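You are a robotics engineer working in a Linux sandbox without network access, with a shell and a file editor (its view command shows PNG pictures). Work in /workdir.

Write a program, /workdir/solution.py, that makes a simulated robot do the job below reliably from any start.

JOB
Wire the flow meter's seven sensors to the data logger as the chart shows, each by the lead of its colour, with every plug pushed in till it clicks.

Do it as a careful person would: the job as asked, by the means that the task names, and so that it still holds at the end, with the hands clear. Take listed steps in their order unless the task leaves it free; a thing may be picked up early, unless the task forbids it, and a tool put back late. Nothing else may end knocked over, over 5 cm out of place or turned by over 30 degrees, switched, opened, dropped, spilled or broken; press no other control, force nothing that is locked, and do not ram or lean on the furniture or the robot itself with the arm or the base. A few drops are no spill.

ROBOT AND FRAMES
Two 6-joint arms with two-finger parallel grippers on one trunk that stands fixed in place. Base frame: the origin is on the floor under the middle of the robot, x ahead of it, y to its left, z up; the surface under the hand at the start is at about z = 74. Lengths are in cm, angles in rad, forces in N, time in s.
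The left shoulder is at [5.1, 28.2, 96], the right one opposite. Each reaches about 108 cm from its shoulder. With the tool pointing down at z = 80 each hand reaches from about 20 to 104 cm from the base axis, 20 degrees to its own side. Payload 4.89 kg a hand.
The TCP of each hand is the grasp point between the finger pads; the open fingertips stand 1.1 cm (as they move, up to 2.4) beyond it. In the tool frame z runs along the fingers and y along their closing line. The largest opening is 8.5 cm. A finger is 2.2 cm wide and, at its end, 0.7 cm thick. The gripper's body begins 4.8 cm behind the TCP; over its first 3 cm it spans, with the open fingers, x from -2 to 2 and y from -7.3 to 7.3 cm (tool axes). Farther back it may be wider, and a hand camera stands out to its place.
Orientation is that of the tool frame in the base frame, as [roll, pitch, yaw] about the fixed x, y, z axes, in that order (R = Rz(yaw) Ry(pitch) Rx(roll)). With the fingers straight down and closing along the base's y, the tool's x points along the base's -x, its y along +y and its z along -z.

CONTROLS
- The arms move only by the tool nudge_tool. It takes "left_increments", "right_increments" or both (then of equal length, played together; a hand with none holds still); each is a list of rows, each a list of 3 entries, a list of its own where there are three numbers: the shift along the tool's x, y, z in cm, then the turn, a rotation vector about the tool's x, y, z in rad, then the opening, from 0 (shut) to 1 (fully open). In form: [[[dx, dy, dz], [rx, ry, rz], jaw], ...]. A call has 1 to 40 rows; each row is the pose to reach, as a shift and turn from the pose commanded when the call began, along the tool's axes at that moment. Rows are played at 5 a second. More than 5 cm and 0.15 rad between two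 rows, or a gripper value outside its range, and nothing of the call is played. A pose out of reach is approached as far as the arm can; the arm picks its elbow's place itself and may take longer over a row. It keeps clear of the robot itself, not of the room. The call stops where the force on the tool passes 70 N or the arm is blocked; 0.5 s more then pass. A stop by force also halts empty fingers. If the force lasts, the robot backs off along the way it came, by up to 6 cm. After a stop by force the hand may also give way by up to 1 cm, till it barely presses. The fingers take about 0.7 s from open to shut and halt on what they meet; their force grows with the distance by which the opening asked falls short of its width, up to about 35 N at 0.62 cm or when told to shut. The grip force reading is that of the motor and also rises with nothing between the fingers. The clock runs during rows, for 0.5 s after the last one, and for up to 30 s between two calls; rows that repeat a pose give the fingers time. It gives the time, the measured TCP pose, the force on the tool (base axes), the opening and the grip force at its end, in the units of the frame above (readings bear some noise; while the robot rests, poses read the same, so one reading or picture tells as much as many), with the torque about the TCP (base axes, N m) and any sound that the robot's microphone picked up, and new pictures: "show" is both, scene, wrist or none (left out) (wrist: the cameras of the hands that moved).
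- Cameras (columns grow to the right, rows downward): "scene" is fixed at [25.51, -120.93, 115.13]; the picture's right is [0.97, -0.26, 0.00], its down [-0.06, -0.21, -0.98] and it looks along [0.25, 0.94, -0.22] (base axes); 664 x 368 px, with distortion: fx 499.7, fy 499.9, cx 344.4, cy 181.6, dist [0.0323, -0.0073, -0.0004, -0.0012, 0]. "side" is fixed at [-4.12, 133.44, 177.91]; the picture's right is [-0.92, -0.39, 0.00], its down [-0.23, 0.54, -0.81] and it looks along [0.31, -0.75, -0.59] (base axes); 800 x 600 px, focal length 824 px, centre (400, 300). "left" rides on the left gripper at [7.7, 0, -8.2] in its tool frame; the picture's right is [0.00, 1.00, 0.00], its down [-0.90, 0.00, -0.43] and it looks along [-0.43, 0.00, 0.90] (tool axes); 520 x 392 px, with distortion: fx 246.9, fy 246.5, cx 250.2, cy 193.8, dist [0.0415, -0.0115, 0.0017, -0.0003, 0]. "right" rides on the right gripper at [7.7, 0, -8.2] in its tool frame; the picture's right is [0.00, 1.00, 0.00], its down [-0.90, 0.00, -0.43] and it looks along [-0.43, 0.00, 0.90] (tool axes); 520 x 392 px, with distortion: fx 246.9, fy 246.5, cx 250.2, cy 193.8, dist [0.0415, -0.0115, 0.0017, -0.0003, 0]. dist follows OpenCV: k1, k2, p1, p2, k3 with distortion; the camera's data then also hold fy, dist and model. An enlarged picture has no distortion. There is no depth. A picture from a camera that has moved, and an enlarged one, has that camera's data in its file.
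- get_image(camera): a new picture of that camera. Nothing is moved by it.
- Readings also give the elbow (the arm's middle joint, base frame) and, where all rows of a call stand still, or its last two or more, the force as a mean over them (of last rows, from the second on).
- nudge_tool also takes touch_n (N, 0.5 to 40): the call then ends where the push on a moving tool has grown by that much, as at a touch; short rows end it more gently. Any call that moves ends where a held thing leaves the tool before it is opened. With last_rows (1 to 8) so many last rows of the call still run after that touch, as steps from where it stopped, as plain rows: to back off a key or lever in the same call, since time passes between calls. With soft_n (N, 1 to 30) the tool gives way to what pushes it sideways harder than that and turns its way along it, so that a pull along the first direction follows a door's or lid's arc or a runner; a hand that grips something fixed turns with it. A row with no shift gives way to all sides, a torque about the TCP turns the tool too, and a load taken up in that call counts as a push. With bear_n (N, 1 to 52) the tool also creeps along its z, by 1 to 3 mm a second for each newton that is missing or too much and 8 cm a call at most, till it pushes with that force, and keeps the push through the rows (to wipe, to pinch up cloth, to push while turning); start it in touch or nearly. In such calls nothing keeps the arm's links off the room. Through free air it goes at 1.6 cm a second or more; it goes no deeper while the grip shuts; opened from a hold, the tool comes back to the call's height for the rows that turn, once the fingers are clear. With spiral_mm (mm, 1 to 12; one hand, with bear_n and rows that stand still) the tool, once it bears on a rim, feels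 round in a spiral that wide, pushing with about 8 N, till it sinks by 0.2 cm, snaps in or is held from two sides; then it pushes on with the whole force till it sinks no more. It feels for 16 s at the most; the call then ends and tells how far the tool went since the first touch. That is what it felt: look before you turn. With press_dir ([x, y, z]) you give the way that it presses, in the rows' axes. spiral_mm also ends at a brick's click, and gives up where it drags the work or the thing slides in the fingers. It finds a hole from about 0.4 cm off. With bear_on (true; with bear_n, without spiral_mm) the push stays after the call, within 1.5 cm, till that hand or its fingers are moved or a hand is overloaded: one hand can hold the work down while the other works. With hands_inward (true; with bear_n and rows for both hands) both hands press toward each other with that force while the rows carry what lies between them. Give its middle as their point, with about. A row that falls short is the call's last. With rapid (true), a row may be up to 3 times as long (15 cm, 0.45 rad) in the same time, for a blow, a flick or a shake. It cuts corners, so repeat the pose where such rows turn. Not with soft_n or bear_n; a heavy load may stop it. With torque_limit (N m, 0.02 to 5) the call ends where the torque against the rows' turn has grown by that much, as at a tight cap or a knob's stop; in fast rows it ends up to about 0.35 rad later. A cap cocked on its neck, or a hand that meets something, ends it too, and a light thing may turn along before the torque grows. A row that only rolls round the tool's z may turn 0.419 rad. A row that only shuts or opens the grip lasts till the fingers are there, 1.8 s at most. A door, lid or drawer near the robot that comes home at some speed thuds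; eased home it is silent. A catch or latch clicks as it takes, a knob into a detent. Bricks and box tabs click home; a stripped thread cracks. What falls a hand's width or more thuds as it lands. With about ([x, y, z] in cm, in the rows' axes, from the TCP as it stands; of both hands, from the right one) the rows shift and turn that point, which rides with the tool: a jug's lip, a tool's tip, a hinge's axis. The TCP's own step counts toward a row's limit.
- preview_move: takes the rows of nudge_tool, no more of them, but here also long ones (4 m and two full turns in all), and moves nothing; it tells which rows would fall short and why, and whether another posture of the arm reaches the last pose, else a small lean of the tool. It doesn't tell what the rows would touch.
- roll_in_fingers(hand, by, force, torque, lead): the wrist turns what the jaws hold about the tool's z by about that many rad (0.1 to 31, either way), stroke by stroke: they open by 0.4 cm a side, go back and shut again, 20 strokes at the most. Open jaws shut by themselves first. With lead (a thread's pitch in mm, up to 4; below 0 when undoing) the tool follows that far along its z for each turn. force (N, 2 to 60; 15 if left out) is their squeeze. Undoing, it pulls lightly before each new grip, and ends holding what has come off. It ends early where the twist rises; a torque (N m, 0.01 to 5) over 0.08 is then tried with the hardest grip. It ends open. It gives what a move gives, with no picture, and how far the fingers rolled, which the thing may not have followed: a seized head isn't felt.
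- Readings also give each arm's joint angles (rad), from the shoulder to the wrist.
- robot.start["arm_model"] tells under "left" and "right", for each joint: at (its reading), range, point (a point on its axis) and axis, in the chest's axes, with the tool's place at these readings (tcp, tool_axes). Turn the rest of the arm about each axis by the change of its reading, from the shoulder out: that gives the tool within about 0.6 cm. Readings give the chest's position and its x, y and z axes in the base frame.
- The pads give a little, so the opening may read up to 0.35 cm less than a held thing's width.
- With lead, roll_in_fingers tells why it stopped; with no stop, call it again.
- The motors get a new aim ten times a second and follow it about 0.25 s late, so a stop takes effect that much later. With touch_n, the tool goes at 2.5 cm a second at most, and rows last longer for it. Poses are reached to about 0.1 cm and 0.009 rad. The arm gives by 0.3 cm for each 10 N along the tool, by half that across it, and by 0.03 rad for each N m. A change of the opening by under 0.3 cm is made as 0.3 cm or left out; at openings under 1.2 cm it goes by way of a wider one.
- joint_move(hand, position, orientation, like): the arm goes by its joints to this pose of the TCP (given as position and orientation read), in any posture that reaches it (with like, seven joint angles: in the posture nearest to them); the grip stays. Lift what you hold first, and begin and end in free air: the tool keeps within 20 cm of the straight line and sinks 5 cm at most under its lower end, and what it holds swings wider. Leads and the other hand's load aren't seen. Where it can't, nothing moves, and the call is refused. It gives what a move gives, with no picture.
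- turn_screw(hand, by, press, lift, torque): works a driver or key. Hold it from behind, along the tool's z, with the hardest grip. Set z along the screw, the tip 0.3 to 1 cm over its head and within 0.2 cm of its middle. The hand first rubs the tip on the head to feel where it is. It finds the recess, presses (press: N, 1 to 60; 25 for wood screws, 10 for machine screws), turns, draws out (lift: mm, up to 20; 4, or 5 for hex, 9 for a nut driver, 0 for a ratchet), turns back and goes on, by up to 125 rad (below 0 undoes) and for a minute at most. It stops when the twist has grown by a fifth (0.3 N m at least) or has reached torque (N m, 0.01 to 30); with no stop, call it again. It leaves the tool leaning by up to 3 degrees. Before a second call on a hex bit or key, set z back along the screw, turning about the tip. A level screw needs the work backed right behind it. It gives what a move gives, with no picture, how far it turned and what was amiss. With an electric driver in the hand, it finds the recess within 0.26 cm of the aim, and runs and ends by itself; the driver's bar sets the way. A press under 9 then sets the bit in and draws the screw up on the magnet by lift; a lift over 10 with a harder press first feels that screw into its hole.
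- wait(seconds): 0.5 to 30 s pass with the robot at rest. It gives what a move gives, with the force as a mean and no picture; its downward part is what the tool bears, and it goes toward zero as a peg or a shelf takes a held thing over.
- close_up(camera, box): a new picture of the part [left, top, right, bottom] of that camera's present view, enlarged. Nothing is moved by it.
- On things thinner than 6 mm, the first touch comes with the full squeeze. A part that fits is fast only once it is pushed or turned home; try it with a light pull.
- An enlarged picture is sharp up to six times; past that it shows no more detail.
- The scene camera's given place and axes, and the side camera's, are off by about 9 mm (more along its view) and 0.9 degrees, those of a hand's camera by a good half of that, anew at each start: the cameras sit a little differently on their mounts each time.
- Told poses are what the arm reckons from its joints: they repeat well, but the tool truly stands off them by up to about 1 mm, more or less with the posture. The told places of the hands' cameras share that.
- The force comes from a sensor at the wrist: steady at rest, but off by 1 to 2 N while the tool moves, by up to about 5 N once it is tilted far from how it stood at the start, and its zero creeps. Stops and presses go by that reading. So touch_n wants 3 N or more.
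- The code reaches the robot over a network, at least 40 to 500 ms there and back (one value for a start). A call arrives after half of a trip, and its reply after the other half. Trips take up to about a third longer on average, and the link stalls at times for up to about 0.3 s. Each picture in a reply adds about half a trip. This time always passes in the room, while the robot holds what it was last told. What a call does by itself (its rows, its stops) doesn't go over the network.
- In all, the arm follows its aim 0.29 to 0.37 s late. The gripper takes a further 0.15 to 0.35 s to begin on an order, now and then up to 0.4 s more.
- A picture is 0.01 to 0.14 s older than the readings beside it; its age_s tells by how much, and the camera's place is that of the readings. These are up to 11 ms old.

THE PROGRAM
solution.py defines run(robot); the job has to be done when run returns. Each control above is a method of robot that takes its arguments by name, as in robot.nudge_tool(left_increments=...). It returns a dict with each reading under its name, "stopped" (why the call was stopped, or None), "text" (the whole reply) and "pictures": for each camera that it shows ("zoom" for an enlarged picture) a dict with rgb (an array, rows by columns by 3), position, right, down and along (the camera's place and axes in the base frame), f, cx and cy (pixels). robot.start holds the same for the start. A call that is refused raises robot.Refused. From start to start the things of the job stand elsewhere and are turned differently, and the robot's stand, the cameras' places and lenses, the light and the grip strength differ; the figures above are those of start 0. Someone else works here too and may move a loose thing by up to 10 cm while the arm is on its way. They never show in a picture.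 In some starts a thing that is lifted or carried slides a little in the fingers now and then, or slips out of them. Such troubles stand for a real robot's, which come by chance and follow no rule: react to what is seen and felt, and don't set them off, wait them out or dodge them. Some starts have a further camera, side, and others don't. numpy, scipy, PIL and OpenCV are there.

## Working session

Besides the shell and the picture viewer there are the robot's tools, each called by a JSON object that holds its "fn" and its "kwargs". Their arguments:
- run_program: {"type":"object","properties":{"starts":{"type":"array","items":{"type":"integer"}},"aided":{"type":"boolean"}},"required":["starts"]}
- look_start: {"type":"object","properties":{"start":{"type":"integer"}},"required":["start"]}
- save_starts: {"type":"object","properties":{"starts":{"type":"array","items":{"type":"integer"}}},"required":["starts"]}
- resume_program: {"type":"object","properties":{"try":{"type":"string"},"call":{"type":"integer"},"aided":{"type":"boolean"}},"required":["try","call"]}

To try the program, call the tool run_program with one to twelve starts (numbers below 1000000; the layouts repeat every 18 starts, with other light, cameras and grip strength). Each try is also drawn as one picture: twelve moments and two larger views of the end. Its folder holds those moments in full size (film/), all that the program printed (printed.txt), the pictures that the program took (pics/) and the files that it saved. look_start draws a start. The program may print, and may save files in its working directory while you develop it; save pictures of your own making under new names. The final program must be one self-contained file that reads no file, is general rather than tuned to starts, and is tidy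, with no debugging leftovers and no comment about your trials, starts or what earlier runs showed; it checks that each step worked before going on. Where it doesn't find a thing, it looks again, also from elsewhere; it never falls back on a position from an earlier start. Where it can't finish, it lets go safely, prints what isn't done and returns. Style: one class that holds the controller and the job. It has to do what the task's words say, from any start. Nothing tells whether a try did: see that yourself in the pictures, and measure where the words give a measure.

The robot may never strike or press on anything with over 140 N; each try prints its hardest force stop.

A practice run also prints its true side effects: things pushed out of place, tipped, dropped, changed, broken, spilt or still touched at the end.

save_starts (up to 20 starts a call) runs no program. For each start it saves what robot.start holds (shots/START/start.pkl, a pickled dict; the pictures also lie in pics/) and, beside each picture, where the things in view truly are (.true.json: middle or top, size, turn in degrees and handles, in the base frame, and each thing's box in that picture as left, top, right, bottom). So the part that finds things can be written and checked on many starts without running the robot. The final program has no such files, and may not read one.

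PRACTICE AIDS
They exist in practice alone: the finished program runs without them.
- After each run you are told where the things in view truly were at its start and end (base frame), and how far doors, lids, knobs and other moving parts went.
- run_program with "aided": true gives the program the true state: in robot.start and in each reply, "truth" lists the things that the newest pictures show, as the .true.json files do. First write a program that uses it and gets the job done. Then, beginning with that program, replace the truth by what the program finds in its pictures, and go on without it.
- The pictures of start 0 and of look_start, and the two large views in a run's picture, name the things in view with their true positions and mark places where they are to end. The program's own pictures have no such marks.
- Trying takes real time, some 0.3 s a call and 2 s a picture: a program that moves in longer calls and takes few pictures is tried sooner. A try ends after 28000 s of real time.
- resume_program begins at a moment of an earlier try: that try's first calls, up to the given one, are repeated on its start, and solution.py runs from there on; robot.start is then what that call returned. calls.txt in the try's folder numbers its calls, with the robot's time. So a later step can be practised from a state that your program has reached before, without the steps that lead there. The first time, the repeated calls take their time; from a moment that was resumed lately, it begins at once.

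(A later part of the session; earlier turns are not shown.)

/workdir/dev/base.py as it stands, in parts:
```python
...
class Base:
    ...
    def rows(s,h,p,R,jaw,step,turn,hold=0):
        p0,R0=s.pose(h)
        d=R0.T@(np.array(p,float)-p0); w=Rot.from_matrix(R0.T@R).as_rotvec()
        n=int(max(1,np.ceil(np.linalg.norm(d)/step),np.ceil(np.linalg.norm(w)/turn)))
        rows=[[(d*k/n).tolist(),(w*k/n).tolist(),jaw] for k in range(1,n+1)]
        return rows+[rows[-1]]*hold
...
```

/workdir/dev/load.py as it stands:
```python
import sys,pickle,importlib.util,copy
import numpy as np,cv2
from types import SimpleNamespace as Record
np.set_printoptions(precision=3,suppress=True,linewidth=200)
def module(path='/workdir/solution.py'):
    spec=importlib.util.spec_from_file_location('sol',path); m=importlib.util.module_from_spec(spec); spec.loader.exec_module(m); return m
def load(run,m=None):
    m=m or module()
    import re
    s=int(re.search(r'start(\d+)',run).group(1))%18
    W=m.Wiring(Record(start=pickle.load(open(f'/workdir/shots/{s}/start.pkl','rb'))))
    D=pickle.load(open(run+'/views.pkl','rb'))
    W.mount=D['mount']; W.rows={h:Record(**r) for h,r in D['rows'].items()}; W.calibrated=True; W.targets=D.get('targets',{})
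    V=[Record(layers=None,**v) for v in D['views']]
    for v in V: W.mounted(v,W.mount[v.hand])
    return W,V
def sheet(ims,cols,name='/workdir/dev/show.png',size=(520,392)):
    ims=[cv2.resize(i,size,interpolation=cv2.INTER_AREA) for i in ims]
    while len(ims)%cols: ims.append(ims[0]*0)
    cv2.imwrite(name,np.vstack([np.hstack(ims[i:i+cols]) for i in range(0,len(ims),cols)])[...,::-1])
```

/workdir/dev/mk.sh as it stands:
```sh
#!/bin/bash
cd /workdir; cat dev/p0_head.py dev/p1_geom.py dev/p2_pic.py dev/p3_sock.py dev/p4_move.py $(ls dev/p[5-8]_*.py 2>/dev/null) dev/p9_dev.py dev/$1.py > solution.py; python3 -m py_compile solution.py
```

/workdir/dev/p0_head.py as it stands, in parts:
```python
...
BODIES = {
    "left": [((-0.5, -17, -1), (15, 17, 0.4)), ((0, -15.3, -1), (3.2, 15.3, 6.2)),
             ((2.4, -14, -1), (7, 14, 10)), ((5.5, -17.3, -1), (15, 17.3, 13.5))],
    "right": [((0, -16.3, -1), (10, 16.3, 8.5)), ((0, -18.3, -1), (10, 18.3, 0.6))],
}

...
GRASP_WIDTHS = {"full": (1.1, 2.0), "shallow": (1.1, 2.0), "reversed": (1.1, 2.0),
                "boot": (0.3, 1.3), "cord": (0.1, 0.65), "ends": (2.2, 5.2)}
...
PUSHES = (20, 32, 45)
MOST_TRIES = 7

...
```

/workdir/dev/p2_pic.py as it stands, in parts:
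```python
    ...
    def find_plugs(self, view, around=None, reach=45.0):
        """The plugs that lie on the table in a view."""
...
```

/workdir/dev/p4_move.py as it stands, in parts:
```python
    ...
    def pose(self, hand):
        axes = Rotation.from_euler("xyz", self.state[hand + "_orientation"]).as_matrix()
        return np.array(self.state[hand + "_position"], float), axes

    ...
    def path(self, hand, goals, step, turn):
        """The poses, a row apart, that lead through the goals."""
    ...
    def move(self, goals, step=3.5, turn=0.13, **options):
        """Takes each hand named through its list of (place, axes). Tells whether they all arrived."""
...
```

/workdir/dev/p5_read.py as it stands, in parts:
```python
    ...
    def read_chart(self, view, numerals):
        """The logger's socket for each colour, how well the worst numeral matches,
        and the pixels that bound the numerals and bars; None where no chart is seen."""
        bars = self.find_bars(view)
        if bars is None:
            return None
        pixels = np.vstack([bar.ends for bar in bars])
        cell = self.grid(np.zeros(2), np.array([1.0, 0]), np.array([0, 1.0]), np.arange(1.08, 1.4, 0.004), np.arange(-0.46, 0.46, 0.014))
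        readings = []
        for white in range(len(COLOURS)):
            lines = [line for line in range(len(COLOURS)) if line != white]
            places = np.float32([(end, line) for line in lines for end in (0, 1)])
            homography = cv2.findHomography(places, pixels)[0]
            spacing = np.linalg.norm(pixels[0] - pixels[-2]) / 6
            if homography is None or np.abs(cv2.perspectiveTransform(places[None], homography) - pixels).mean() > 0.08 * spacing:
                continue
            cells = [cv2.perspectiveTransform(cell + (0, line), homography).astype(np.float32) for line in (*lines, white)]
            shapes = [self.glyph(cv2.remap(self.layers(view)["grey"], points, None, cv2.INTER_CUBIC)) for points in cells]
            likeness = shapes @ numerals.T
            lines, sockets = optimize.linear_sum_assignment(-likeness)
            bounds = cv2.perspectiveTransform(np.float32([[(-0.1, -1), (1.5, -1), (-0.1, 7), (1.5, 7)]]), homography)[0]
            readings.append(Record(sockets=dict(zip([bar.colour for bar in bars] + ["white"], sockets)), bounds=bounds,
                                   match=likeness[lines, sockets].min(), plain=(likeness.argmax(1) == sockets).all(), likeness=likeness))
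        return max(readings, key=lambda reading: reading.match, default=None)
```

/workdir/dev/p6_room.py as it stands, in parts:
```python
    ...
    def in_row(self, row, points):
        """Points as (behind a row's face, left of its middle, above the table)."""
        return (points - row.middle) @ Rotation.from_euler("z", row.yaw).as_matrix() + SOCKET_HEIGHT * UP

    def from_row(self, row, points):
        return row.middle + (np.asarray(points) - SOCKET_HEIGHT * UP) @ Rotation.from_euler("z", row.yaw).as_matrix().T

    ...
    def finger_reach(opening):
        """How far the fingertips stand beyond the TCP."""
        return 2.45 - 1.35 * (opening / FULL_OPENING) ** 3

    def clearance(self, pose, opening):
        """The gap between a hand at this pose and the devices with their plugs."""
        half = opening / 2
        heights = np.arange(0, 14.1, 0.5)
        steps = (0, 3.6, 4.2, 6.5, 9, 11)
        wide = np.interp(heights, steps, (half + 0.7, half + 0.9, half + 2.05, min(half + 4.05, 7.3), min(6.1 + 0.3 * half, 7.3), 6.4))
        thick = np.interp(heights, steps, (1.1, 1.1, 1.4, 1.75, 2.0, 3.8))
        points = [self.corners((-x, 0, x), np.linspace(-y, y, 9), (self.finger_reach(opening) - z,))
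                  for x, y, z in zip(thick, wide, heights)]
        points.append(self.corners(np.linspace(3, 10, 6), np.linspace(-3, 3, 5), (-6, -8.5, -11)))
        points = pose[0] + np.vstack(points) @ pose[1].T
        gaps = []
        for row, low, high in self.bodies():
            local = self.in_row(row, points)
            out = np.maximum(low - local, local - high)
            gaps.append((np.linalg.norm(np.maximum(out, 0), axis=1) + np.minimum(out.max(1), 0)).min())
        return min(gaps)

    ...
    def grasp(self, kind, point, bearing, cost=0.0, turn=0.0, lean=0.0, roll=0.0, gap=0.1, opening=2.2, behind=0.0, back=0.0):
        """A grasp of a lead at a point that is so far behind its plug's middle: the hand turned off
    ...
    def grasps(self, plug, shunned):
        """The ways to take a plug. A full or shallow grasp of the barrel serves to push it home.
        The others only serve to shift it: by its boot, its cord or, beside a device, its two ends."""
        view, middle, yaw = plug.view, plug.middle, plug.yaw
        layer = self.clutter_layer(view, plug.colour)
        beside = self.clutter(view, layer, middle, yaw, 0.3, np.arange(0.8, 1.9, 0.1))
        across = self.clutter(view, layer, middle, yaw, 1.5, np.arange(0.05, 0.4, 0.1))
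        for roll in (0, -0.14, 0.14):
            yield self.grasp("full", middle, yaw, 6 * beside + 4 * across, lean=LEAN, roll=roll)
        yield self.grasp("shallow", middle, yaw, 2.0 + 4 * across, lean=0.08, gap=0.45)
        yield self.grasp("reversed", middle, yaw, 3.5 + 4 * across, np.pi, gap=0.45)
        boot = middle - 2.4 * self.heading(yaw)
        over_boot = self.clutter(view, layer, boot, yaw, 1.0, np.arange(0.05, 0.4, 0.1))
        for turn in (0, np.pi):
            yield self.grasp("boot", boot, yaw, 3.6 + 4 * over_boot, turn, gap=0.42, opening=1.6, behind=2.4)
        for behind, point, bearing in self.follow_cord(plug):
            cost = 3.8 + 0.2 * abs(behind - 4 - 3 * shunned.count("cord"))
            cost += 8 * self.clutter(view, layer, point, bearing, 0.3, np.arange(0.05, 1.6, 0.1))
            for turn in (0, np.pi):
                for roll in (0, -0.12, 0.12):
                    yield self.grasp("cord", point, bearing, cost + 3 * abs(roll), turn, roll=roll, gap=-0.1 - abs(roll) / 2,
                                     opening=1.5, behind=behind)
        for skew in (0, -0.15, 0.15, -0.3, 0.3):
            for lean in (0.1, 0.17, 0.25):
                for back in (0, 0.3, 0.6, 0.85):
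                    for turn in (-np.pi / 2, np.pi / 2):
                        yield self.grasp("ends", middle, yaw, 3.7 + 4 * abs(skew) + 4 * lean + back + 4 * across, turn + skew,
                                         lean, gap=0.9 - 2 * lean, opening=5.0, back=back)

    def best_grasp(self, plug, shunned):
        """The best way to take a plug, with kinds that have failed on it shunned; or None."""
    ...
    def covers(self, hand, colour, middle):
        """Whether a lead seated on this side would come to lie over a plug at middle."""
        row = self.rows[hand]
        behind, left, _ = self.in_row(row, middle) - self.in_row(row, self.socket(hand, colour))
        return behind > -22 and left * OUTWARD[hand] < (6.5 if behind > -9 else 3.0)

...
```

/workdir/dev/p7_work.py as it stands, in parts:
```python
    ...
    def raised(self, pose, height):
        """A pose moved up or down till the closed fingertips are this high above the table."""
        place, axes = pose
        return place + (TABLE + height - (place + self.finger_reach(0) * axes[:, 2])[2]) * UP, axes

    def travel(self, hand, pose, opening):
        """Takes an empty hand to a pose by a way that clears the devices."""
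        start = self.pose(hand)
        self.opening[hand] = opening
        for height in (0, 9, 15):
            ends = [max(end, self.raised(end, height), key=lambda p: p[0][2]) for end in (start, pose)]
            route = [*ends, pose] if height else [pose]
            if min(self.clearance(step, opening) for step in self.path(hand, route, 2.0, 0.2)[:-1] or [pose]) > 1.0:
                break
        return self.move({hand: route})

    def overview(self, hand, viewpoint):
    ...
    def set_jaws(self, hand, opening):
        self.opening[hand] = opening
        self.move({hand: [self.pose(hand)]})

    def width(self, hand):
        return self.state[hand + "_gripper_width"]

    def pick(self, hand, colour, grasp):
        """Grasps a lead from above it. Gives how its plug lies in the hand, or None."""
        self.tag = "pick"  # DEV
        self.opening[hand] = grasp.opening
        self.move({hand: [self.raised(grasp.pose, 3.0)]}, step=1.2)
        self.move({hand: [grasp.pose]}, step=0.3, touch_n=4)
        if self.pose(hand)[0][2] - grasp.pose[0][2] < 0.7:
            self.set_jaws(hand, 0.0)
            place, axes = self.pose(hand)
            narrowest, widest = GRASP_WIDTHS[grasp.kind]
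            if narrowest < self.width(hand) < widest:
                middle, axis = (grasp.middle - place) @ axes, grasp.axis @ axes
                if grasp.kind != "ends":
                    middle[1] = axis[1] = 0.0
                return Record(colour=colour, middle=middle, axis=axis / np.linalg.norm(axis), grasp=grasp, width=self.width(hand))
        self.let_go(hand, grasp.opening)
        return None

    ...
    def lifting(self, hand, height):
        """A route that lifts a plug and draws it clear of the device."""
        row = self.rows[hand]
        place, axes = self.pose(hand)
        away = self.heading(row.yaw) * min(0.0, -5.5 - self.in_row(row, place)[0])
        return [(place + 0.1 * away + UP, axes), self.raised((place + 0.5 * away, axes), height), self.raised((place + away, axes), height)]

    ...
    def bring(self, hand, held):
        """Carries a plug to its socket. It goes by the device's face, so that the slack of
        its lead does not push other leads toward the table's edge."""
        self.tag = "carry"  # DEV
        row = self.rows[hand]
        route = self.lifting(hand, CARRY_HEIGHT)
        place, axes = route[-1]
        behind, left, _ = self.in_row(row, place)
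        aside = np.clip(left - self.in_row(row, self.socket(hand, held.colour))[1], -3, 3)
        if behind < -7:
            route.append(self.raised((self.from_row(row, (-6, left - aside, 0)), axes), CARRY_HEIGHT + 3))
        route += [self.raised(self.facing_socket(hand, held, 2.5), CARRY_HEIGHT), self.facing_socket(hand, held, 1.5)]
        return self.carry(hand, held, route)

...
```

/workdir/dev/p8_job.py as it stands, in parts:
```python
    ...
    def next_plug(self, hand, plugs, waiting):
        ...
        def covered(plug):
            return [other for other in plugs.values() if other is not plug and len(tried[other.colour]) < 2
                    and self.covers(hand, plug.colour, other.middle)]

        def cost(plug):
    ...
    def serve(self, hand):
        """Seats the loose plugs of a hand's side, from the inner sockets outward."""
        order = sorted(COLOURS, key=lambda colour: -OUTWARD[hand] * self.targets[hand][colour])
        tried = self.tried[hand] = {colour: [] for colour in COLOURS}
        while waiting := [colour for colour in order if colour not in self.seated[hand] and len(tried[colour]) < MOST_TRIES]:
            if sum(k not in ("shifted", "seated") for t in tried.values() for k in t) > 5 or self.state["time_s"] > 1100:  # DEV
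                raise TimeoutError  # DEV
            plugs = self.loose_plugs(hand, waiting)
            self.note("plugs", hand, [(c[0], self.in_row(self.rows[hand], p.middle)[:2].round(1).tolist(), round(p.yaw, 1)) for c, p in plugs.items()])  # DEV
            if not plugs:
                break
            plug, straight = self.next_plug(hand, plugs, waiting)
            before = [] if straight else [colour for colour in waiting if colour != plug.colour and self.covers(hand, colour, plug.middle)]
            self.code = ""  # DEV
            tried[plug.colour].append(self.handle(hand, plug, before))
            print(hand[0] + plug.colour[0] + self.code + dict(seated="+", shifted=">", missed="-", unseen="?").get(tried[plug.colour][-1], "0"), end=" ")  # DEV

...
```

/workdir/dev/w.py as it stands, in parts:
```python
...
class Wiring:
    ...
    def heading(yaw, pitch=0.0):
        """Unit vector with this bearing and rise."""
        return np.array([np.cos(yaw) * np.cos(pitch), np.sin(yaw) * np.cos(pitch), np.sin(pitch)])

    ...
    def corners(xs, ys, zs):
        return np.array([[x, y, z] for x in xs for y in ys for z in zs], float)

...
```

```bash
cd /workdir/dev; python3 - <<'E'
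def sub(f,a,b):
    s=open(f).read(); assert s.count(a)==1,(f,a,s.count(a)); open(f,'w').write(s.replace(a,b))
sub('p0_head.py','''    "left": [((-0.5, -17, -1), (15, 17, 0.4)), ((0, -15.3, -1), (3.2, 15.3, 6.2)),
             ((2.4, -14, -1), (7, 14, 10)), ((5.5, -17.3, -1), (15, 17.3, 13.5))],
    "right": [((0, -16.3, -1), (10, 16.3, 8.5)), ((0, -18.3, -1), (10, 18.3, 0.6))],
''','''    "left": [((0, -15.3, -1), (3.2, 15.3, 6.2)), ((2.4, -14, -1), (7, 14, 10)), ((5.5, -17.3, -1), (15, 17.3, 13.5))],
    "right": [((0, -16.3, -1), (10, 16.3, 8.5))],
''')
sub('p0_head.py','MOST_TRIES = 7','MOST_TRIES = 9')
sub('p6_room.py','''        points = [self.corners((-x, 0, x), np.linspace(-y, y, 9), (self.finger_reach(opening) - z,))
                  for x, y, z in zip(thick, wide, heights)]
''','''        rim = np.vstack([self.corners((-1, 1), np.linspace(-1, 1, 41), (1,)), self.corners(np.linspace(-1, 1, 11), (-1, 1), (1,))])
        points = [rim * size for size in zip(thick, wide, self.finger_reach(opening) - heights)]
''')
sub('p6_room.py','''        yield self.grasp("reversed", middle, yaw, 3.5 + 4 * across, np.pi, gap=0.45)
''','''        for skew in (0, -0.25, 0.25, -0.5, 0.5):
            for lean in (0, 0.2):
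                for back in (0, 0.7):
                    yield self.grasp("reversed", middle, yaw, 3.5 + 4 * abs(skew) + 2 * lean + back + 4 * across, np.pi + skew,
                                     lean, gap=0.45 - lean, opening=2.2 + 2.4 * abs(skew), back=back)
''')
sub('p6_room.py','''gap=0.9 - 2 * lean''','''gap=1.0 - 1.7 * lean''')
sub('p7_work.py','''        """Takes an empty hand to a pose by a way that clears the devices."""
        start = self.pose(hand)
        self.opening[hand] = opening
        for height in (0, 9, 15):
            ends = [max(end, self.raised(end, height), key=lambda p: p[0][2]) for end in (start, pose)]
            route = [*ends, pose] if height else [pose]
            if min(self.clearance(step, opening) for step in self.path(hand, route, 2.0, 0.2)[:-1] or [pose]) > 1.0:
                break
        return self.move({hand: route})
''','''        """Takes an empty hand to a pose by a way that clears the devices, feeling its way into a tight place."""
        self.opening[hand] = opening
        tight = self.clearance(pose, opening) < 1.0
        for height in (0, 10, 15):
            route = [max(end, self.raised(end, height), key=lambda p: p[0][2]) for end in (self.pose(hand), pose)]
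            route += [] if tight else [pose]
            if min(self.clearance(step, opening) for step in self.path(hand, route, 2.0, 0.2)[1:]) > 1.0:
                break
        return self.move({hand: route}) and (not tight or self.move({hand: [pose]}, step=0.5, touch_n=6))
''')
sub('p7_work.py','''        self.move({hand: [self.pose(hand)]})
''','''        return self.move({hand: [self.pose(hand)]})
''')
sub('p7_work.py','''        self.move({hand: [self.raised(grasp.pose, 3.0)]}, step=1.2)
        self.move({hand: [grasp.pose]}, step=0.3, touch_n=4)
        if self.pose(hand)[0][2] - grasp.pose[0][2] < 0.7:
            self.set_jaws(hand, 0.0)
            place, axes = self.pose(hand)
            narrowest, widest = GRASP_WIDTHS[grasp.kind]
            if narrowest < self.width(hand) < widest:
''','''        self.move({hand: [self.raised(grasp.pose, 4.0), grasp.pose]}, step=0.35, touch_n=4)
        if self.pose(hand)[0][2] - grasp.pose[0][2] < 0.7 and self.set_jaws(hand, 0.0):
            place, axes = self.pose(hand)
            narrowest, widest = GRASP_WIDTHS[grasp.kind]
            if narrowest < self.width(hand) < widest:
''')
sub('p7_work.py','''        away = self.heading(row.yaw) * min(0.0, -5.5 - self.in_row(row, place)[0])
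''','''        behind, left, _ = self.in_row(row, place)
        away = self.heading(row.yaw) * min(0.0, -5.5 - behind)
        if behind > -0.5:
            place = place + 2.0 * np.sign(left) * self.heading(row.yaw + np.pi / 2)
''')
sub('p8_job.py','''            return [other for other in plugs.values() if other is not plug and len(tried[other.colour]) < 2
                    and self.covers(hand, plug.colour, other.middle)]
''','''            return [other for other in plugs.values() if other is not plug and self.covers(hand, plug.colour, other.middle)
                    and len(tried[other.colour]) < 5 and tried[other.colour].count("shifted") < 2]
''')
sub('p5_read.py',', likeness=likeness))','))')
sub('p8_job.py','> 5 or self.state["time_s"] > 1100','> 8 or self.state["time_s"] > 1300')
E
./mk.sh x3; cat > t24.py <<'E'
from load import *
import time
W,V=load('/workdir/runs/012_start8')
v=[v for v in V if v.tag=='over' and v.hand=='right'][0]
P=W.find_plugs(v); p=P[0]; W.seated={'left':dict.fromkeys(W.targets['left']),'right':{}}
row=W.rows['right']
for b,l,y in ((1.6,-18.9,-1.1),(-1,-17,-1.5),(-0.8,-12,-1.57),(-2,-14,-1.2),(-3,-14,-0.6),(0.5,-18,-1.3)):
    p.middle=W.from_row(row,(b,l,0.75)); p.yaw=y+row.yaw; p.others=[]
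    t=time.time()
    for sh in ([],['reversed'],['ends','ends']):
        g=W.best_grasp(p,sh); print(b,l,y,sh,g and (g.kind,round(g.cost,2),round(g.turn,2),g.lean,round(W.clearance(g.pose,g.opening),2)),round(time.time()-t,2))
E
python3 t24.py; timeout 500 python3 fake.py 012_start4 1 | tail -5
```

```text
1.6 -18.9 -1.1 [] ('reversed', np.float64(4.74), 3.14, 0.2, np.float64(0.35)) 0.07
1.6 -18.9 -1.1 ['reversed'] ('ends', 5.9, 1.87, 0.1, np.float64(0.2)) 0.25
1.6 -18.9 -1.1 ['ends', 'ends'] ('reversed', np.float64(4.74), 3.14, 0.2, np.float64(0.35)) 0.3
-1 -17 -1.5 [] ('ends', 4.4, 1.57, 0.1, np.float64(0.28)) 0.05
-1 -17 -1.5 ['reversed'] ('ends', 4.4, 1.57, 0.1, np.float64(0.28)) 0.1
-1 -17 -1.5 ['ends', 'ends'] ('reversed', 5.6, 2.89, 0.2, np.float64(0.5)) 0.17
-0.8 -12 -1.57 [] ('ends', 4.7, 1.57, 0.1, np.float64(0.33)) 0.06
-0.8 -12 -1.57 ['reversed'] ('ends', 4.7, 1.57, 0.1, np.float64(0.33)) 0.1
-0.8 -12 -1.57 ['ends', 'ends'] ('ends', 10.7, 1.57, 0.1, np.float64(0.33)) 0.22
-2 -14 -1.2 [] ('ends', 8.37, 1.57, 0.1, np.float64(0.26)) 0.05
-2 -14 -1.2 ['reversed'] ('ends', 8.37, 1.57, 0.1, np.float64(0.26)) 0.08
-2 -14 -1.2 ['ends', 'ends'] ('cord', 10.73, 0, 0.0, np.float64(0.88)) 0.18
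-3 -14 -0.6 [] ('ends', 5.69, 1.57, 0.25, np.float64(0.13)) 0.11
-3 -14 -0.6 ['reversed'] ('ends', 5.69, 1.57, 0.25, np.float64(0.13)) 0.23
-3 -14 -0.6 ['ends', 'ends'] ('reversed', np.float64(9.02), 3.64, 0, np.float64(0.36)) 0.32
0.5 -18 -1.3 [] ('reversed', 4.6, 3.14, 0.2, np.float64(0.55)) 0.06
0.5 -18 -1.3 ['reversed'] ('ends', 6.15, 1.87, 0.1, np.float64(0.29)) 0.25
0.5 -18 -1.3 ['ends', 'ends'] ('reversed', 4.6, 3.14, 0.2, np.float64(0.55)) 0.3
lpb> lpb> lob> lob> lob> lpf+ lwf+ lob> lof+ lbe> lbe> lgf+ lyf+ lrf+ lb? lb? lb? lb? lb? lb? lb? rw? rwc> rwc> rrc> rrb> rb? rbb> rbb> rbb> rrc> rrc> ryf+ rof+ rbf+ rwc> rrc> rwb> rrc> rps> rps> rgf+ rpf+ rwb> rrc> rwc> rrc> rwc> rrc> rwc> lb? lb? lb? lb? lb? lb? lb? lb? lb? rw? rwc> rwb> rrc> rrc> rrc> rrf+ rwc> rwc> rwc> rwc> rwc> rwc> lb? lb? lbf+ rw? rwc> rwc> rwc> rwc> rwc> rwc> rwc> rwc> Not clicked home in the data logger: white.
679
```

{"fn": "run_program", "kwargs": {"starts": [35,26,20,21,23,24,27,28,30,32,33,34]}}

```text
start 35: the program ran to its end; ended at 979 s after 336 calls; force stops 0; side effects: none; picture: runs/013_start35/film.png
truly, at the start (base frame, cm): red lead middle [54.3, -10.6, 74.2]; red plug middle [52.3, 21.3, 74.7], turned -177.0 degrees; red plug middle [56.3, -42.6, 74.7], turned 3.0 degrees; yellow lead middle [59.4, 3.3, 74.2]; yellow plug middle [58.9, 35.3, 74.7], turned -179.0 degrees; yellow plug middle [60.0, -28.6, 74.7], turned 1.0 degrees; blue lead middle [72.6, -17.4, 74.3]; blue plug middle [67.6, 14.2, 74.7], turned -170.0 degrees; blue plug middle [76.3, -49.1, 74.7], turned 7.0 degrees; green lead middle [69.4, 7.7, 74.2]; green plug middle [70.0, 39.1, 74.7], turned 180.0 degrees; green plug middle [70.0, -23.5, 74.7], turned 10.0 degrees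; white lead middle [64.2, 5.1, 74.2]; white plug middle [63.0, 37.0, 74.7], turned -178.0 degrees; white plug middle [65.3, -26.9, 74.7], turned 2.0 degrees; purple lead middle [52.0, -1.2, 74.2]
truly, at the end (base frame, cm): red lead middle [57.8, 10.4, 75.3]; red plug middle [71.0, 31.5, 77.6], turned 92.0 degrees; red plug middle [71.0, -9.7, 77.6], turned 91.0 degrees; yellow lead middle [58.7, 4.3, 75.3]; yellow plug middle [71.0, 27.0, 77.6], turned 92.0 degrees; yellow plug middle [71.0, -17.5, 77.6], turned 91.0 degrees; blue lead middle [65.0, -1.2, 75.9]; blue plug middle [70.9, 22.5, 77.6], turned 93.0 degrees; blue plug middle [71.0, -5.8, 77.6], turned 91.0 degrees; green lead middle [65.4, -1.5, 77.0]; green plug middle [70.9, 18.0, 77.6], turned 88.0 degrees; green plug middle [71.0, -25.3, 77.6], turned 89.0 degrees; white lead middle [62.3, -1.7, 75.4]; white plug middle [70.8, 13.5, 77.5], turned 98.0 degrees; white plug middle [71.0, -13.6, 77.6], turned 92.0 degrees; purple lead middle [59.1, -9.9, 75.7]
los+ lbf> lpf+ lwf+ lgf+ lrf> lbs+ lyf+ lrf+ rrf+ rb? rws+ rbe0 rbr0 rbe0 rge> rys+ rof+ rgf+ rbr> rpf+ rbr> rbf+

start 26: the program ran to its end; ended at 903 s after 349 calls; force stops 0; side effects: none; picture: runs/013_start26/film.png
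truly, at the start (base frame, cm): red lead middle [49.9, -15.7, 74.2]; red plug middle [46.3, 16.0, 74.7], turned -173.0 degrees; red plug middle [52.6, -47.5, 74.7], turned 5.0 degrees; yellow lead middle [54.5, -2.0, 74.2]; yellow plug middle [54.6, 30.0, 74.7], turned -180.0 degrees; yellow plug middle [54.6, -33.9, 74.7], turned 0.0 degrees; blue lead middle [61.8, -15.9, 74.3]; blue plug middle [66.3, 15.3, 74.7], turned 154.0 degrees; blue plug middle [60.3, -47.7, 74.7], turned -4.0 degrees; green lead middle [50.2, -12.9, 74.4]; green plug middle [51.5, 18.1, 74.7], turned -167.0 degrees; green plug middle [48.3, -43.7, 74.7], turned 12.0 degrees; white lead middle [64.7, -4.3, 74.2]; white plug middle [62.5, 27.2, 74.7], turned 168.0 degrees; white plug middle [66.2, -36.1, 74.7], turned 3.0 degrees; purple lead middle [51.5, 0.8, 74.4]
truly, at the end (base frame, cm): red lead middle [52.6, 5.6, 75.3]; red plug middle [66.0, 26.5, 77.6], turned 91.0 degrees; red plug middle [66.0, -14.7, 77.6], turned 91.0 degrees; yellow lead middle [54.7, -0.4, 75.1]; yellow plug middle [66.0, 22.0, 77.6], turned 92.0 degrees; yellow plug middle [66.0, -22.5, 77.6], turned 92.0 degrees; blue lead middle [59.7, 0.2, 75.2]; blue plug middle [66.0, 17.5, 77.6], turned 93.0 degrees; blue plug middle [65.8, -10.8, 77.6], turned 89.0 degrees; green lead middle [53.5, -9.4, 75.2]; green plug middle [66.0, 13.0, 77.6], turned 91.0 degrees; green plug middle [66.0, -30.3, 77.6], turned 93.0 degrees; white lead middle [59.7, -4.8, 75.2]; white plug middle [65.9, 8.6, 77.5], turned 93.0 degrees; white plug middle [66.0, -18.6, 77.6], turned -89.0 degrees; purple lead middle [53.6, -15.7, 75.4]
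lof+ lpf+ lbe> lwf+ lrf> lgf+ lbf+ lyf+ lrf+ rbe> rbf+ rwe> rwf+ rof+ ryb0 ryf- ryf+ rre0 rrs0 rr? rr? rr? rpe> rgf+ rpf+ rrf+

start 20: the program ran to its end; ended at 853 s after 287 calls; force stops 0; side effects: none; picture: runs/013_start20/film.png
truly, at the start (base frame, cm): red lead middle [61.9, -9.4, 74.2]; red plug middle [60.8, 22.6, 74.7], turned -178.0 degrees; red plug middle [62.9, -41.3, 74.7], turned 2.0 degrees; yellow lead middle [70.1, -2.6, 74.2]; yellow plug middle [69.3, 29.4, 74.7], turned -179.0 degrees; yellow plug middle [71.0, -34.6, 74.7], turned 1.0 degrees; blue lead middle [78.9, -10.2, 74.2]; blue plug middle [79.0, 21.8, 74.7], turned 180.0 degrees; blue plug middle [78.9, -42.2, 74.7], turned 0.0 degrees; green lead middle [67.4, -9.0, 74.2]; green plug middle [67.4, 23.0, 74.7], turned 180.0 degrees; green plug middle [67.4, -41.0, 74.7], turned 0.0 degrees; white lead middle [76.4, -2.0, 74.2]; white plug middle [77.1, 30.0, 74.7], turned 178.0 degrees; white plug middle [75.5, -34.0, 74.7], turned -2.0 degrees; purple lead middle [63.3, -1.6, 74.2]
truly, at the end (base frame, cm): red lead middle [67.5, 6.0, 75.4]; red plug middle [81.0, 26.5, 77.6], turned 91.0 degrees; red plug middle [81.0, -14.7, 77.6], turned 90.0 degrees; yellow lead middle [69.2, -1.2, 75.2]; yellow plug middle [81.0, 22.0, 77.6], turned 91.0 degrees; yellow plug middle [80.8, -22.5, 77.6], turned 92.0 degrees; blue lead middle [75.3, 1.9, 75.9]; blue plug middle [81.0, 17.5, 77.6], turned 93.0 degrees; blue plug middle [81.0, -10.9, 77.6], turned -92.0 degrees; green lead middle [68.5, -9.5, 75.2]; green plug middle [81.0, 13.0, 77.6], turned 93.0 degrees; green plug middle [81.0, -30.3, 77.6], turned 91.0 degrees; white lead middle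 [69.6, -1.1, 75.2]; white plug middle [81.0, 8.5, 77.6], turned 91.0 degrees; white plug middle [81.0, -18.7, 77.6], turned 91.0 degrees; purple lead middle [69.7, -16.6, 75.2]
lof+ lpf+ lwf+ lgf+ lbe> lbf+ lrf> lyf+ lrf+ rbe> rbf+ rrs+ rws+ ryf+ rof+ rpf> rgf+ rpf+

start 21: the program ran to its end; ended at 749 s after 298 calls; force stops 0; side effects: none; picture: runs/013_start21/film.png
truly, at the start (base frame, cm): red lead middle [61.9, -1.7, 74.2]; red plug middle [62.5, 30.3, 74.7], turned 179.0 degrees; red plug middle [61.3, -33.7, 74.7], turned -1.0 degrees; yellow lead middle [75.4, 14.3, 74.3]; yellow plug middle [69.1, 45.5, 74.7], turned -168.0 degrees; yellow plug middle [81.6, -16.5, 74.7], turned -7.0 degrees; blue lead middle [79.3, 0.6, 74.2]; blue plug middle [79.5, 32.3, 74.7], turned 172.0 degrees; blue plug middle [80.5, -30.9, 74.7], turned 13.0 degrees; green lead middle [68.7, 6.6, 74.2]; green plug middle [68.1, 38.5, 74.7], turned -179.0 degrees; green plug middle [69.4, -25.4, 74.7], turned 1.0 degrees; white lead middle [76.4, 6.6, 74.3]; white plug middle [77.3, 38.5, 74.7], turned 178.0 degrees; white plug middle [76.4, -25.2, 74.7], turned -1.0 degrees; purple lead middle [64.2, 8.4, 74.2]
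truly, at the end (base frame, cm): red lead middle [67.7, 15.6, 75.5]; red plug middle [81.0, 36.5, 77.6], turned 92.0 degrees; red plug middle [81.0, -4.7, 77.6], turned 92.0 degrees; yellow lead middle [72.4, 12.5, 75.1]; yellow plug middle [81.0, 32.0, 77.6], turned 92.0 degrees; yellow plug middle [81.0, -12.5, 77.6], turned 90.0 degrees; blue lead middle [75.2, 7.4, 75.2]; blue plug middle [81.0, 27.5, 77.6], turned 91.0 degrees; blue plug middle [80.9, -0.8, 77.6], turned 89.0 degrees; green lead middle [68.2, 2.0, 75.2]; green plug middle [81.0, 23.0, 77.6], turned 91.0 degrees; green plug middle [81.0, -20.3, 77.6], turned 91.0 degrees; white lead middle [70.8, 5.7, 75.1]; white plug middle [81.0, 18.5, 77.6], turned 93.0 degrees; white plug middle [81.0, -8.7, 77.6], turned 93.0 degrees; purple lead middle [70.6, -7.3, 75.2]
lof+ lpf+ lwf+ lgf+ lrf> lbe> lbf+ lyf+ lrf+ rrf+ rwf+ rbe> rbf+ rye> ryf+ rof+ rpf> rgf+ rpf+

start 23: the program ran to its end; ended at 637 s after 254 calls; force stops 0; side effects: none; picture: runs/013_start23/film.png
truly, at the start (base frame, cm): red lead middle [56.6, -8.6, 74.2]; red plug middle [55.0, 23.2, 74.7], turned -168.0 degrees; red plug middle [56.1, -40.6, 74.7], turned -1.0 degrees; yellow lead middle [63.7, 4.7, 74.2]; yellow plug middle [63.4, 36.6, 74.7], turned -179.0 degrees; yellow plug middle [64.1, -27.3, 74.7], turned 0.0 degrees; blue lead middle [74.2, -7.7, 74.2]; blue plug middle [72.9, 24.3, 74.7], turned -178.0 degrees; blue plug middle [75.6, -39.6, 74.7], turned 2.0 degrees; green lead middle [62.1, -4.7, 74.2]; green plug middle [62.1, 27.3, 74.7], turned 180.0 degrees; green plug middle [62.0, -36.7, 74.7], turned -1.0 degrees; white lead middle [70.4, 2.1, 74.2]; white plug middle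 [70.6, 34.1, 74.7], turned 179.0 degrees; white plug middle [70.1, -29.9, 74.7], turned -1.0 degrees; purple lead middle [58.1, -1.8, 74.2]
truly, at the end (base frame, cm): red lead middle [62.6, 10.9, 75.4]; red plug middle [76.0, 31.5, 77.6], turned 92.0 degrees; red plug middle [76.0, -9.7, 77.6], turned 98.0 degrees; yellow lead middle [64.3, 4.2, 75.1]; yellow plug middle [76.0, 27.0, 77.6], turned 91.0 degrees; yellow plug middle [76.0, -17.5, 77.6], turned 91.0 degrees; blue lead middle [68.5, 8.3, 75.3]; blue plug middle [76.0, 22.5, 77.6], turned 92.0 degrees; blue plug middle [76.0, -5.8, 77.6], turned 90.0 degrees; green lead middle [63.6, -3.7, 75.2]; green plug middle [76.0, 18.0, 77.6], turned 93.0 degrees; green plug middle [76.0, -25.3, 77.6], turned 91.0 degrees; white lead middle [68.3, 0.2, 75.1]; white plug middle [76.0, 13.5, 77.6], turned 91.0 degrees; white plug middle [75.9, -13.6, 77.6], turned 91.0 degrees; purple lead middle [63.5, -12.3, 75.2]
lof+ lpf+ lwf+ lbf+ lgs+ lyf+ lrf+ rbe> rbf+ rrs+ rws+ ryf+ rof+ rgf+ rpf+

start 24: the program ran to its end; ended at 994 s after 344 calls; force stops 0; side effects: none; picture: runs/013_start24/film.png
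truly, at the start (base frame, cm): red lead middle [51.8, -12.7, 74.2]; red plug middle [51.9, 19.2, 74.7], turned 180.0 degrees; red plug middle [51.8, -44.7, 74.7], turned 0.0 degrees; yellow lead middle [60.2, -3.0, 74.2]; yellow plug middle [60.2, 29.0, 74.7], turned -180.0 degrees; yellow plug middle [60.2, -35.0, 74.7], turned 0.0 degrees; blue lead middle [68.9, -12.0, 74.3]; blue plug middle [65.5, 19.3, 74.8], turned -163.0 degrees; blue plug middle [68.1, -43.9, 74.7], turned -1.0 degrees; green lead middle [57.2, -9.3, 74.2]; green plug middle [57.5, 22.7, 74.7], turned 179.0 degrees; green plug middle [56.8, -41.2, 74.7], turned -1.0 degrees; white lead middle [66.9, -4.3, 74.2]; white plug middle [68.6, 27.5, 74.7], turned -179.0 degrees; white plug middle [66.7, -36.0, 74.7], turned -2.0 degrees; purple lead middle [54.3, -2.5, 74.2]
truly, at the end (base frame, cm): red lead middle [57.8, 5.3, 75.2]; red plug middle [70.9, 26.5, 77.6], turned 93.0 degrees; red plug middle [71.0, -14.7, 77.6], turned 91.0 degrees; yellow lead middle [60.4, -0.1, 75.6]; yellow plug middle [71.0, 22.0, 77.6], turned 93.0 degrees; yellow plug middle [70.9, -22.5, 77.6], turned 88.0 degrees; blue lead middle [62.9, 1.2, 75.4]; blue plug middle [70.9, 17.6, 77.6], turned 93.0 degrees; blue plug middle [71.0, -10.8, 77.6], turned 90.0 degrees; green lead middle [58.4, -8.6, 75.2]; green plug middle [71.0, 13.0, 77.6], turned 92.0 degrees; green plug middle [70.9, -30.3, 77.6], turned 91.0 degrees; white lead middle [65.4, -6.5, 75.3]; white plug middle [71.0, 8.5, 77.6], turned 91.0 degrees; white plug middle [71.0, -18.6, 77.6], turned -90.0 degrees; purple lead middle [61.6, -15.8, 75.5]
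loc> lof+ lpf+ lwe> lwf+ lbf> lgf+ lrf> lbf+ lrf> lyf+ lrf+ rrf+ rwf+ rbe> rbr> rbf- ryf+ rof+ rb? rbs+ rps> rgf+ rpf+

start 27: the program ran to its end; ended at 873 s after 326 calls; force stops 0; side effects: none; picture: runs/013_start27/film.png
truly, at the start (base frame, cm): red lead middle [51.8, -11.7, 74.2]; red plug middle [50.2, 20.2, 74.7], turned -177.0 degrees; red plug middle [53.4, -43.7, 74.7], turned 2.0 degrees; yellow lead middle [60.3, 2.6, 74.2]; yellow plug middle [61.7, 34.6, 74.7], turned 177.0 degrees; yellow plug middle [59.0, -29.3, 74.7], turned -3.0 degrees; blue lead middle [68.9, -10.6, 74.4]; blue plug middle [68.0, 19.8, 74.7], turned 161.0 degrees; blue plug middle [70.0, -41.9, 74.7], turned 0.0 degrees; green lead middle [58.0, -10.8, 74.2]; green plug middle [58.1, 21.2, 74.7], turned 180.0 degrees; green plug middle [57.9, -42.8, 74.7], turned 0.0 degrees; white lead middle [71.2, -1.8, 74.2]; white plug middle [68.9, 29.9, 74.7], turned -179.0 degrees; white plug middle [71.3, -33.7, 74.7], turned 1.0 degrees; purple lead middle [54.8, -0.9, 74.2]
truly, at the end (base frame, cm): red lead middle [57.8, 5.1, 75.3]; red plug middle [71.0, 26.5, 77.6], turned 92.0 degrees; red plug middle [71.0, -14.7, 77.6], turned 92.0 degrees; yellow lead middle [59.5, 0.4, 75.1]; yellow plug middle [71.0, 22.0, 77.6], turned 92.0 degrees; yellow plug middle [71.0, -22.5, 77.5], turned 94.0 degrees; blue lead middle [65.9, -2.2, 75.0]; blue plug middle [70.9, 17.5, 77.6], turned 92.0 degrees; blue plug middle [71.0, -10.8, 77.6], turned 88.0 degrees; green lead middle [59.2, -10.5, 75.3]; green plug middle [71.0, 13.0, 77.6], turned 93.0 degrees; green plug middle [71.0, -30.3, 77.6], turned 90.0 degrees; white lead middle [67.0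, -9.0, 75.5]; white plug middle [71.0, 8.5, 77.6], turned 91.0 degrees; white plug middle [71.0, -18.7, 77.6], turned 89.0 degrees; purple lead middle [59.6, -17.7, 75.1]
lof+ lpf+ lgf+ lwr> lwf+ lbf+ lyf+ lrf+ rbe> rbf+ rrb0 rrc> rrc> rrf+ ryf+ rof+ rwe0 rwe> rwf+ rpf+ rgf+

start 28: the program ran to its end; ended at 724 s after 291 calls; force stops 0; side effects: none; picture: runs/013_start28/film.png
truly, at the start (base frame, cm): red lead middle [50.8, 7.1, 74.2]; red plug middle [50.2, 39.1, 74.7], turned -179.0 degrees; red plug middle [51.5, -24.8, 74.7], turned 1.0 degrees; yellow lead middle [60.0, 13.8, 74.2]; yellow plug middle [60.4, 45.7, 74.7], turned 180.0 degrees; yellow plug middle [59.8, -18.2, 74.7], turned -1.0 degrees; blue lead middle [69.0, 4.8, 74.3]; blue plug middle [71.3, 36.4, 74.8], turned 159.0 degrees; blue plug middle [69.0, -27.1, 74.7], turned -1.0 degrees; green lead middle [57.4, 4.5, 74.2]; green plug middle [57.1, 36.5, 74.7], turned -180.0 degrees; green plug middle [57.7, -27.4, 74.7], turned 0.0 degrees; white lead middle [70.2, 12.1, 74.3]; white plug middle [69.5, 44.0, 74.7], turned -179.0 degrees; white plug middle [70.8, -19.8, 74.7], turned -1.0 degrees; purple lead middle [52.8, 14.9, 74.2]
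truly, at the end (base frame, cm): red lead middle [57.7, 20.5, 75.2]; red plug middle [71.0, 41.5, 77.6], turned 93.0 degrees; red plug middle [70.9, 0.3, 77.5], turned 95.0 degrees; yellow lead middle [59.4, 14.0, 75.1]; yellow plug middle [71.0, 37.0, 77.6], turned 91.0 degrees; yellow plug middle [71.0, -7.5, 77.6], turned 92.0 degrees; blue lead middle [64.9, 11.6, 75.3]; blue plug middle [70.9, 32.5, 77.6], turned 92.0 degrees; blue plug middle [71.0, 4.2, 77.6], turned 92.0 degrees; green lead middle [58.9, 5.0, 75.3]; green plug middle [71.0, 28.0, 77.6], turned 94.0 degrees; green plug middle [71.0, -15.4, 77.6], turned 93.0 degrees; white lead middle [65.3, 5.9, 75.6]; white plug middle [71.0, 23.5, 77.6], turned 91.0 degrees; white plug middle [71.0, -3.7, 77.6], turned -88.0 degrees; purple lead middle [59.2, -2.4, 75.1]
lof+ lpf+ lgf+ lwe> lwf+ lbe> lbf+ lyf+ lrf+ rrf+ rbr> rbf+ ryf+ rof+ rwe> rwf+ rpf+ rgf+

start 30: the program ran to its end; ended at 720 s after 290 calls; force stops 0; side effects: none; picture: runs/013_start30/film.png
truly, at the start (base frame, cm): red lead middle [50.9, 7.9, 74.2]; red plug middle [50.8, 39.9, 74.7], turned -180.0 degrees; red plug middle [51.1, -24.1, 74.7], turned 0.0 degrees; yellow lead middle [59.2, 16.4, 74.2]; yellow plug middle [58.7, 48.4, 74.7], turned -179.0 degrees; yellow plug middle [61.5, -15.4, 74.7], turned 13.0 degrees; blue lead middle [70.7, -0.9, 74.2]; blue plug middle [69.0, 31.0, 74.7], turned -175.0 degrees; blue plug middle [72.6, -32.8, 74.7], turned 3.0 degrees; green lead middle [58.1, 6.2, 74.2]; green plug middle [57.7, 38.2, 74.7], turned 179.0 degrees; green plug middle [59.2, -25.7, 74.7], turned 4.0 degrees; white lead middle [66.7, 10.0, 74.2]; white plug middle [67.3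, 41.8, 74.7], turned -178.0 degrees; white plug middle [66.6, -21.8, 74.7], turned 1.0 degrees; purple lead middle [65.6, 23.5, 74.5]
truly, at the end (base frame, cm): red lead middle [58.1, 19.8, 75.2]; red plug middle [71.0, 41.5, 77.6], turned 92.0 degrees; red plug middle [71.0, 0.3, 77.6], turned 92.0 degrees; yellow lead middle [58.8, 15.2, 75.2]; yellow plug middle [71.0, 37.0, 77.6], turned 92.0 degrees; yellow plug middle [71.0, -7.5, 77.6], turned 90.0 degrees; blue lead middle [67.6, 10.2, 75.3]; blue plug middle [70.9, 32.5, 77.6], turned 91.0 degrees; blue plug middle [71.0, 4.1, 77.6], turned 89.0 degrees; green lead middle [58.8, 6.8, 75.3]; green plug middle [71.0, 28.0, 77.6], turned 91.0 degrees; green plug middle [71.0, -15.3, 77.6], turned 88.0 degrees; white lead middle [62.7, 6.8, 75.2]; white plug middle [71.0, 23.5, 77.6], turned 92.0 degrees; white plug middle [71.0, -3.6, 77.6], turned 88.0 degrees; purple lead middle [63.6, 1.0, 75.8]
los+ lpf+ lwf+ lbe> lbf+ lgs+ lrf+ lyf+ rrf+ rbr> rbr> rbf+ rps> rwf+ ryf+ rof+ rgf+ rpf+

start 32: the program ran to its end; ended at 894 s after 327 calls; force stops 0; side effects: none; picture: runs/013_start32/film.png
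truly, at the start (base frame, cm): red lead middle [31.3, -49.1, 74.2]; red plug middle [31.4, -17.1, 74.7], turned 180.0 degrees; red plug middle [31.1, -81.1, 74.7], turned -1.0 degrees; yellow lead middle [51.7, -34.2, 74.2]; yellow plug middle [51.5, -2.2, 74.7], turned -180.0 degrees; yellow plug middle [51.8, -66.2, 74.7], turned 0.0 degrees; blue lead middle [50.0, -46.1, 74.2]; blue plug middle [49.3, -14.1, 74.7], turned -179.0 degrees; blue plug middle [50.8, -78.0, 74.7], turned 1.0 degrees; green lead middle [37.2, -49.6, 74.2]; green plug middle [38.0, -17.6, 74.7], turned 179.0 degrees; green plug middle [36.4, -81.5, 74.7], turned -2.0 degrees; white lead middle [46.3, -42.3, 74.2]; white plug middle [42.7, -10.8, 74.7], turned -166.0 degrees; white plug middle [48.2, -73.8, 74.7], turned -10.0 degrees; purple lead middle [33.1, -42.5, 74.2]
truly, at the end (base frame, cm): red lead middle [38.4, -34.8, 76.2]; red plug middle [51.0, -13.5, 77.6], turned 92.0 degrees; red plug middle [51.0, -54.7, 77.6], turned 90.0 degrees; yellow lead middle [40.9, -37.7, 75.2]; yellow plug middle [51.0, -18.0, 77.6], turned 94.0 degrees; yellow plug middle [51.0, -62.5, 77.6], turned 90.0 degrees; blue lead middle [41.1, -35.4, 75.2]; blue plug middle [51.0, -22.5, 77.6], turned 91.0 degrees; blue plug middle [51.0, -50.9, 77.6], turned 91.0 degrees; green lead middle [38.5, -50.2, 75.5]; green plug middle [51.0, -27.0, 77.6], turned 94.0 degrees; green plug middle [51.0, -70.3, 77.6], turned 90.0 degrees; white lead middle [38.2, -45.9, 75.4]; white plug middle [50.8, -31.5, 77.5], turned 93.0 degrees; white plug middle [51.0, -58.6, 77.6], turned 91.0 degrees; purple lead middle [37.9, -55.9, 75.9]
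lof+ lpf+ lwf+ lgf+ lbe> lbf+ lrf+ lyf+ rbe> rbf+ rrc> rrs+ rye> ryr> rwr> rwf+ rof+ ryr> rys+ rps> rgf+ rpf+

start 33: the program ran to its end; ended at 634 s after 258 calls; force stops 0; side effects: none; picture: runs/013_start33/film.png
truly, at the start (base frame, cm): red lead middle [50.9, -14.5, 74.2]; red plug middle [49.9, 17.5, 74.7], turned -178.0 degrees; red plug middle [52.0, -46.4, 74.7], turned 2.0 degrees; yellow lead middle [63.1, -0.2, 74.3]; yellow plug middle [67.5, 31.1, 74.7], turned 174.0 degrees; yellow plug middle [59.1, -31.4, 74.7], turned 4.0 degrees; blue lead middle [69.2, -23.0, 74.2]; blue plug middle [68.5, 9.0, 74.7], turned -179.0 degrees; blue plug middle [69.9, -55.0, 74.7], turned 1.0 degrees; green lead middle [57.4, -14.0, 74.2]; green plug middle [57.4, 18.0, 74.7], turned -180.0 degrees; green plug middle [57.4, -46.0, 74.7], turned 0.0 degrees; white lead middle [66.0, -8.0, 74.2]; white plug middle [65.6, 24.0, 74.8], turned -179.0 degrees; white plug middle [65.8, -40.0, 74.7], turned 0.0 degrees; purple lead middle [55.1, -7.1, 74.2]
truly, at the end (base frame, cm): red lead middle [57.6, 1.0, 75.3]; red plug middle [71.0, 21.5, 77.6], turned 92.0 degrees; red plug middle [71.0, -19.7, 77.6], turned 93.0 degrees; yellow lead middle [59.0, -4.5, 75.2]; yellow plug middle [71.0, 17.0, 77.6], turned 91.0 degrees; yellow plug middle [71.0, -27.5, 77.6], turned 89.0 degrees; blue lead middle [66.3, -7.7, 75.2]; blue plug middle [71.0, 12.5, 77.6], turned 94.0 degrees; blue plug middle [71.0, -15.8, 77.6], turned 93.0 degrees; green lead middle [58.4, -14.2, 75.2]; green plug middle [71.0, 8.0, 77.6], turned 92.0 degrees; green plug middle [71.0, -35.3, 77.6], turned 93.0 degrees; white lead middle [64.2, -10.1,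 75.3]; white plug middle [71.0, 3.5, 77.6], turned 89.0 degrees; white plug middle [71.0, -23.7, 77.6], turned 85.0 degrees; purple lead middle [60.2, -21.6, 75.3]
lof+ lpf+ lbf+ lws+ lgf+ lyf+ lrf+ rrf+ rbe> rbf+ rws+ ryf+ rof+ rgf+ rpf+

start 34: the program ran to its end; ended at 1056 s after 398 calls; force stops 0; side effects: none; picture: runs/013_start34/film.png
truly, at the start (base frame, cm): red lead middle [61.4, -19.4, 74.2]; red plug middle [62.1, 12.2, 74.7], turned -179.0 degrees; red plug middle [64.7, -50.9, 74.7], turned 2.0 degrees; yellow lead middle [71.0, 1.6, 74.2]; yellow plug middle [71.8, 33.6, 74.7], turned 179.0 degrees; yellow plug middle [70.6, -30.3, 74.7], turned -1.0 degrees; blue lead middle [78.1, -20.2, 74.2]; blue plug middle [81.3, 11.3, 74.7], turned 162.0 degrees; blue plug middle [78.1, -52.2, 74.7], turned 0.0 degrees; green lead middle [66.0, -12.2, 74.2]; green plug middle [67.4, 19.8, 74.7], turned 177.0 degrees; green plug middle [66.0, -44.1, 74.7], turned 7.0 degrees; white lead middle [76.6, -0.7, 74.2]; white plug middle [77.4, 31.2, 74.7], turned 178.0 degrees; white plug middle [75.8, -32.7, 74.7], turned -2.0 degrees; purple lead middle [63.3, -2.6, 74.3]
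truly, at the end (base frame, cm): red lead middle [69.8, 4.3, 75.5]; red plug middle [81.0, 26.5, 77.6], turned 92.0 degrees; red plug middle [80.9, -14.8, 77.6], turned 92.0 degrees; yellow lead middle [70.2, 0.9, 75.0]; yellow plug middle [81.0, 22.0, 77.6], turned 92.0 degrees; yellow plug middle [81.0, -22.5, 77.6], turned 91.0 degrees; blue lead middle [71.4, 2.1, 75.4]; blue plug middle [81.0, 17.5, 77.6], turned 92.0 degrees; blue plug middle [81.0, -10.9, 77.6], turned 90.0 degrees; green lead middle [69.7, -10.1, 74.9]; green plug middle [81.0, 13.0, 77.6], turned 92.0 degrees; green plug middle [80.7, -30.3, 77.5], turned 95.0 degrees; white lead middle [75.8, -5.8, 75.4]; white plug middle [81.0, 8.5, 77.6], turned 90.0 degrees; white plug middle [81.0, -18.7, 77.6], turned -90.0 degrees; purple lead middle [68.2, -17.6, 75.2]
los+ lpf+ lbe0 lbe> lwf+ lrs> lgf+ lbs+ lrf+ lyf+ rrs+ rpb0 rps0 rp? rpc> rbe> rbf+ rpc> rws+ rys+ rof+ rgf+ rpf0 rpe0 rps0 rpc> rps0 rpc> rpf+
```

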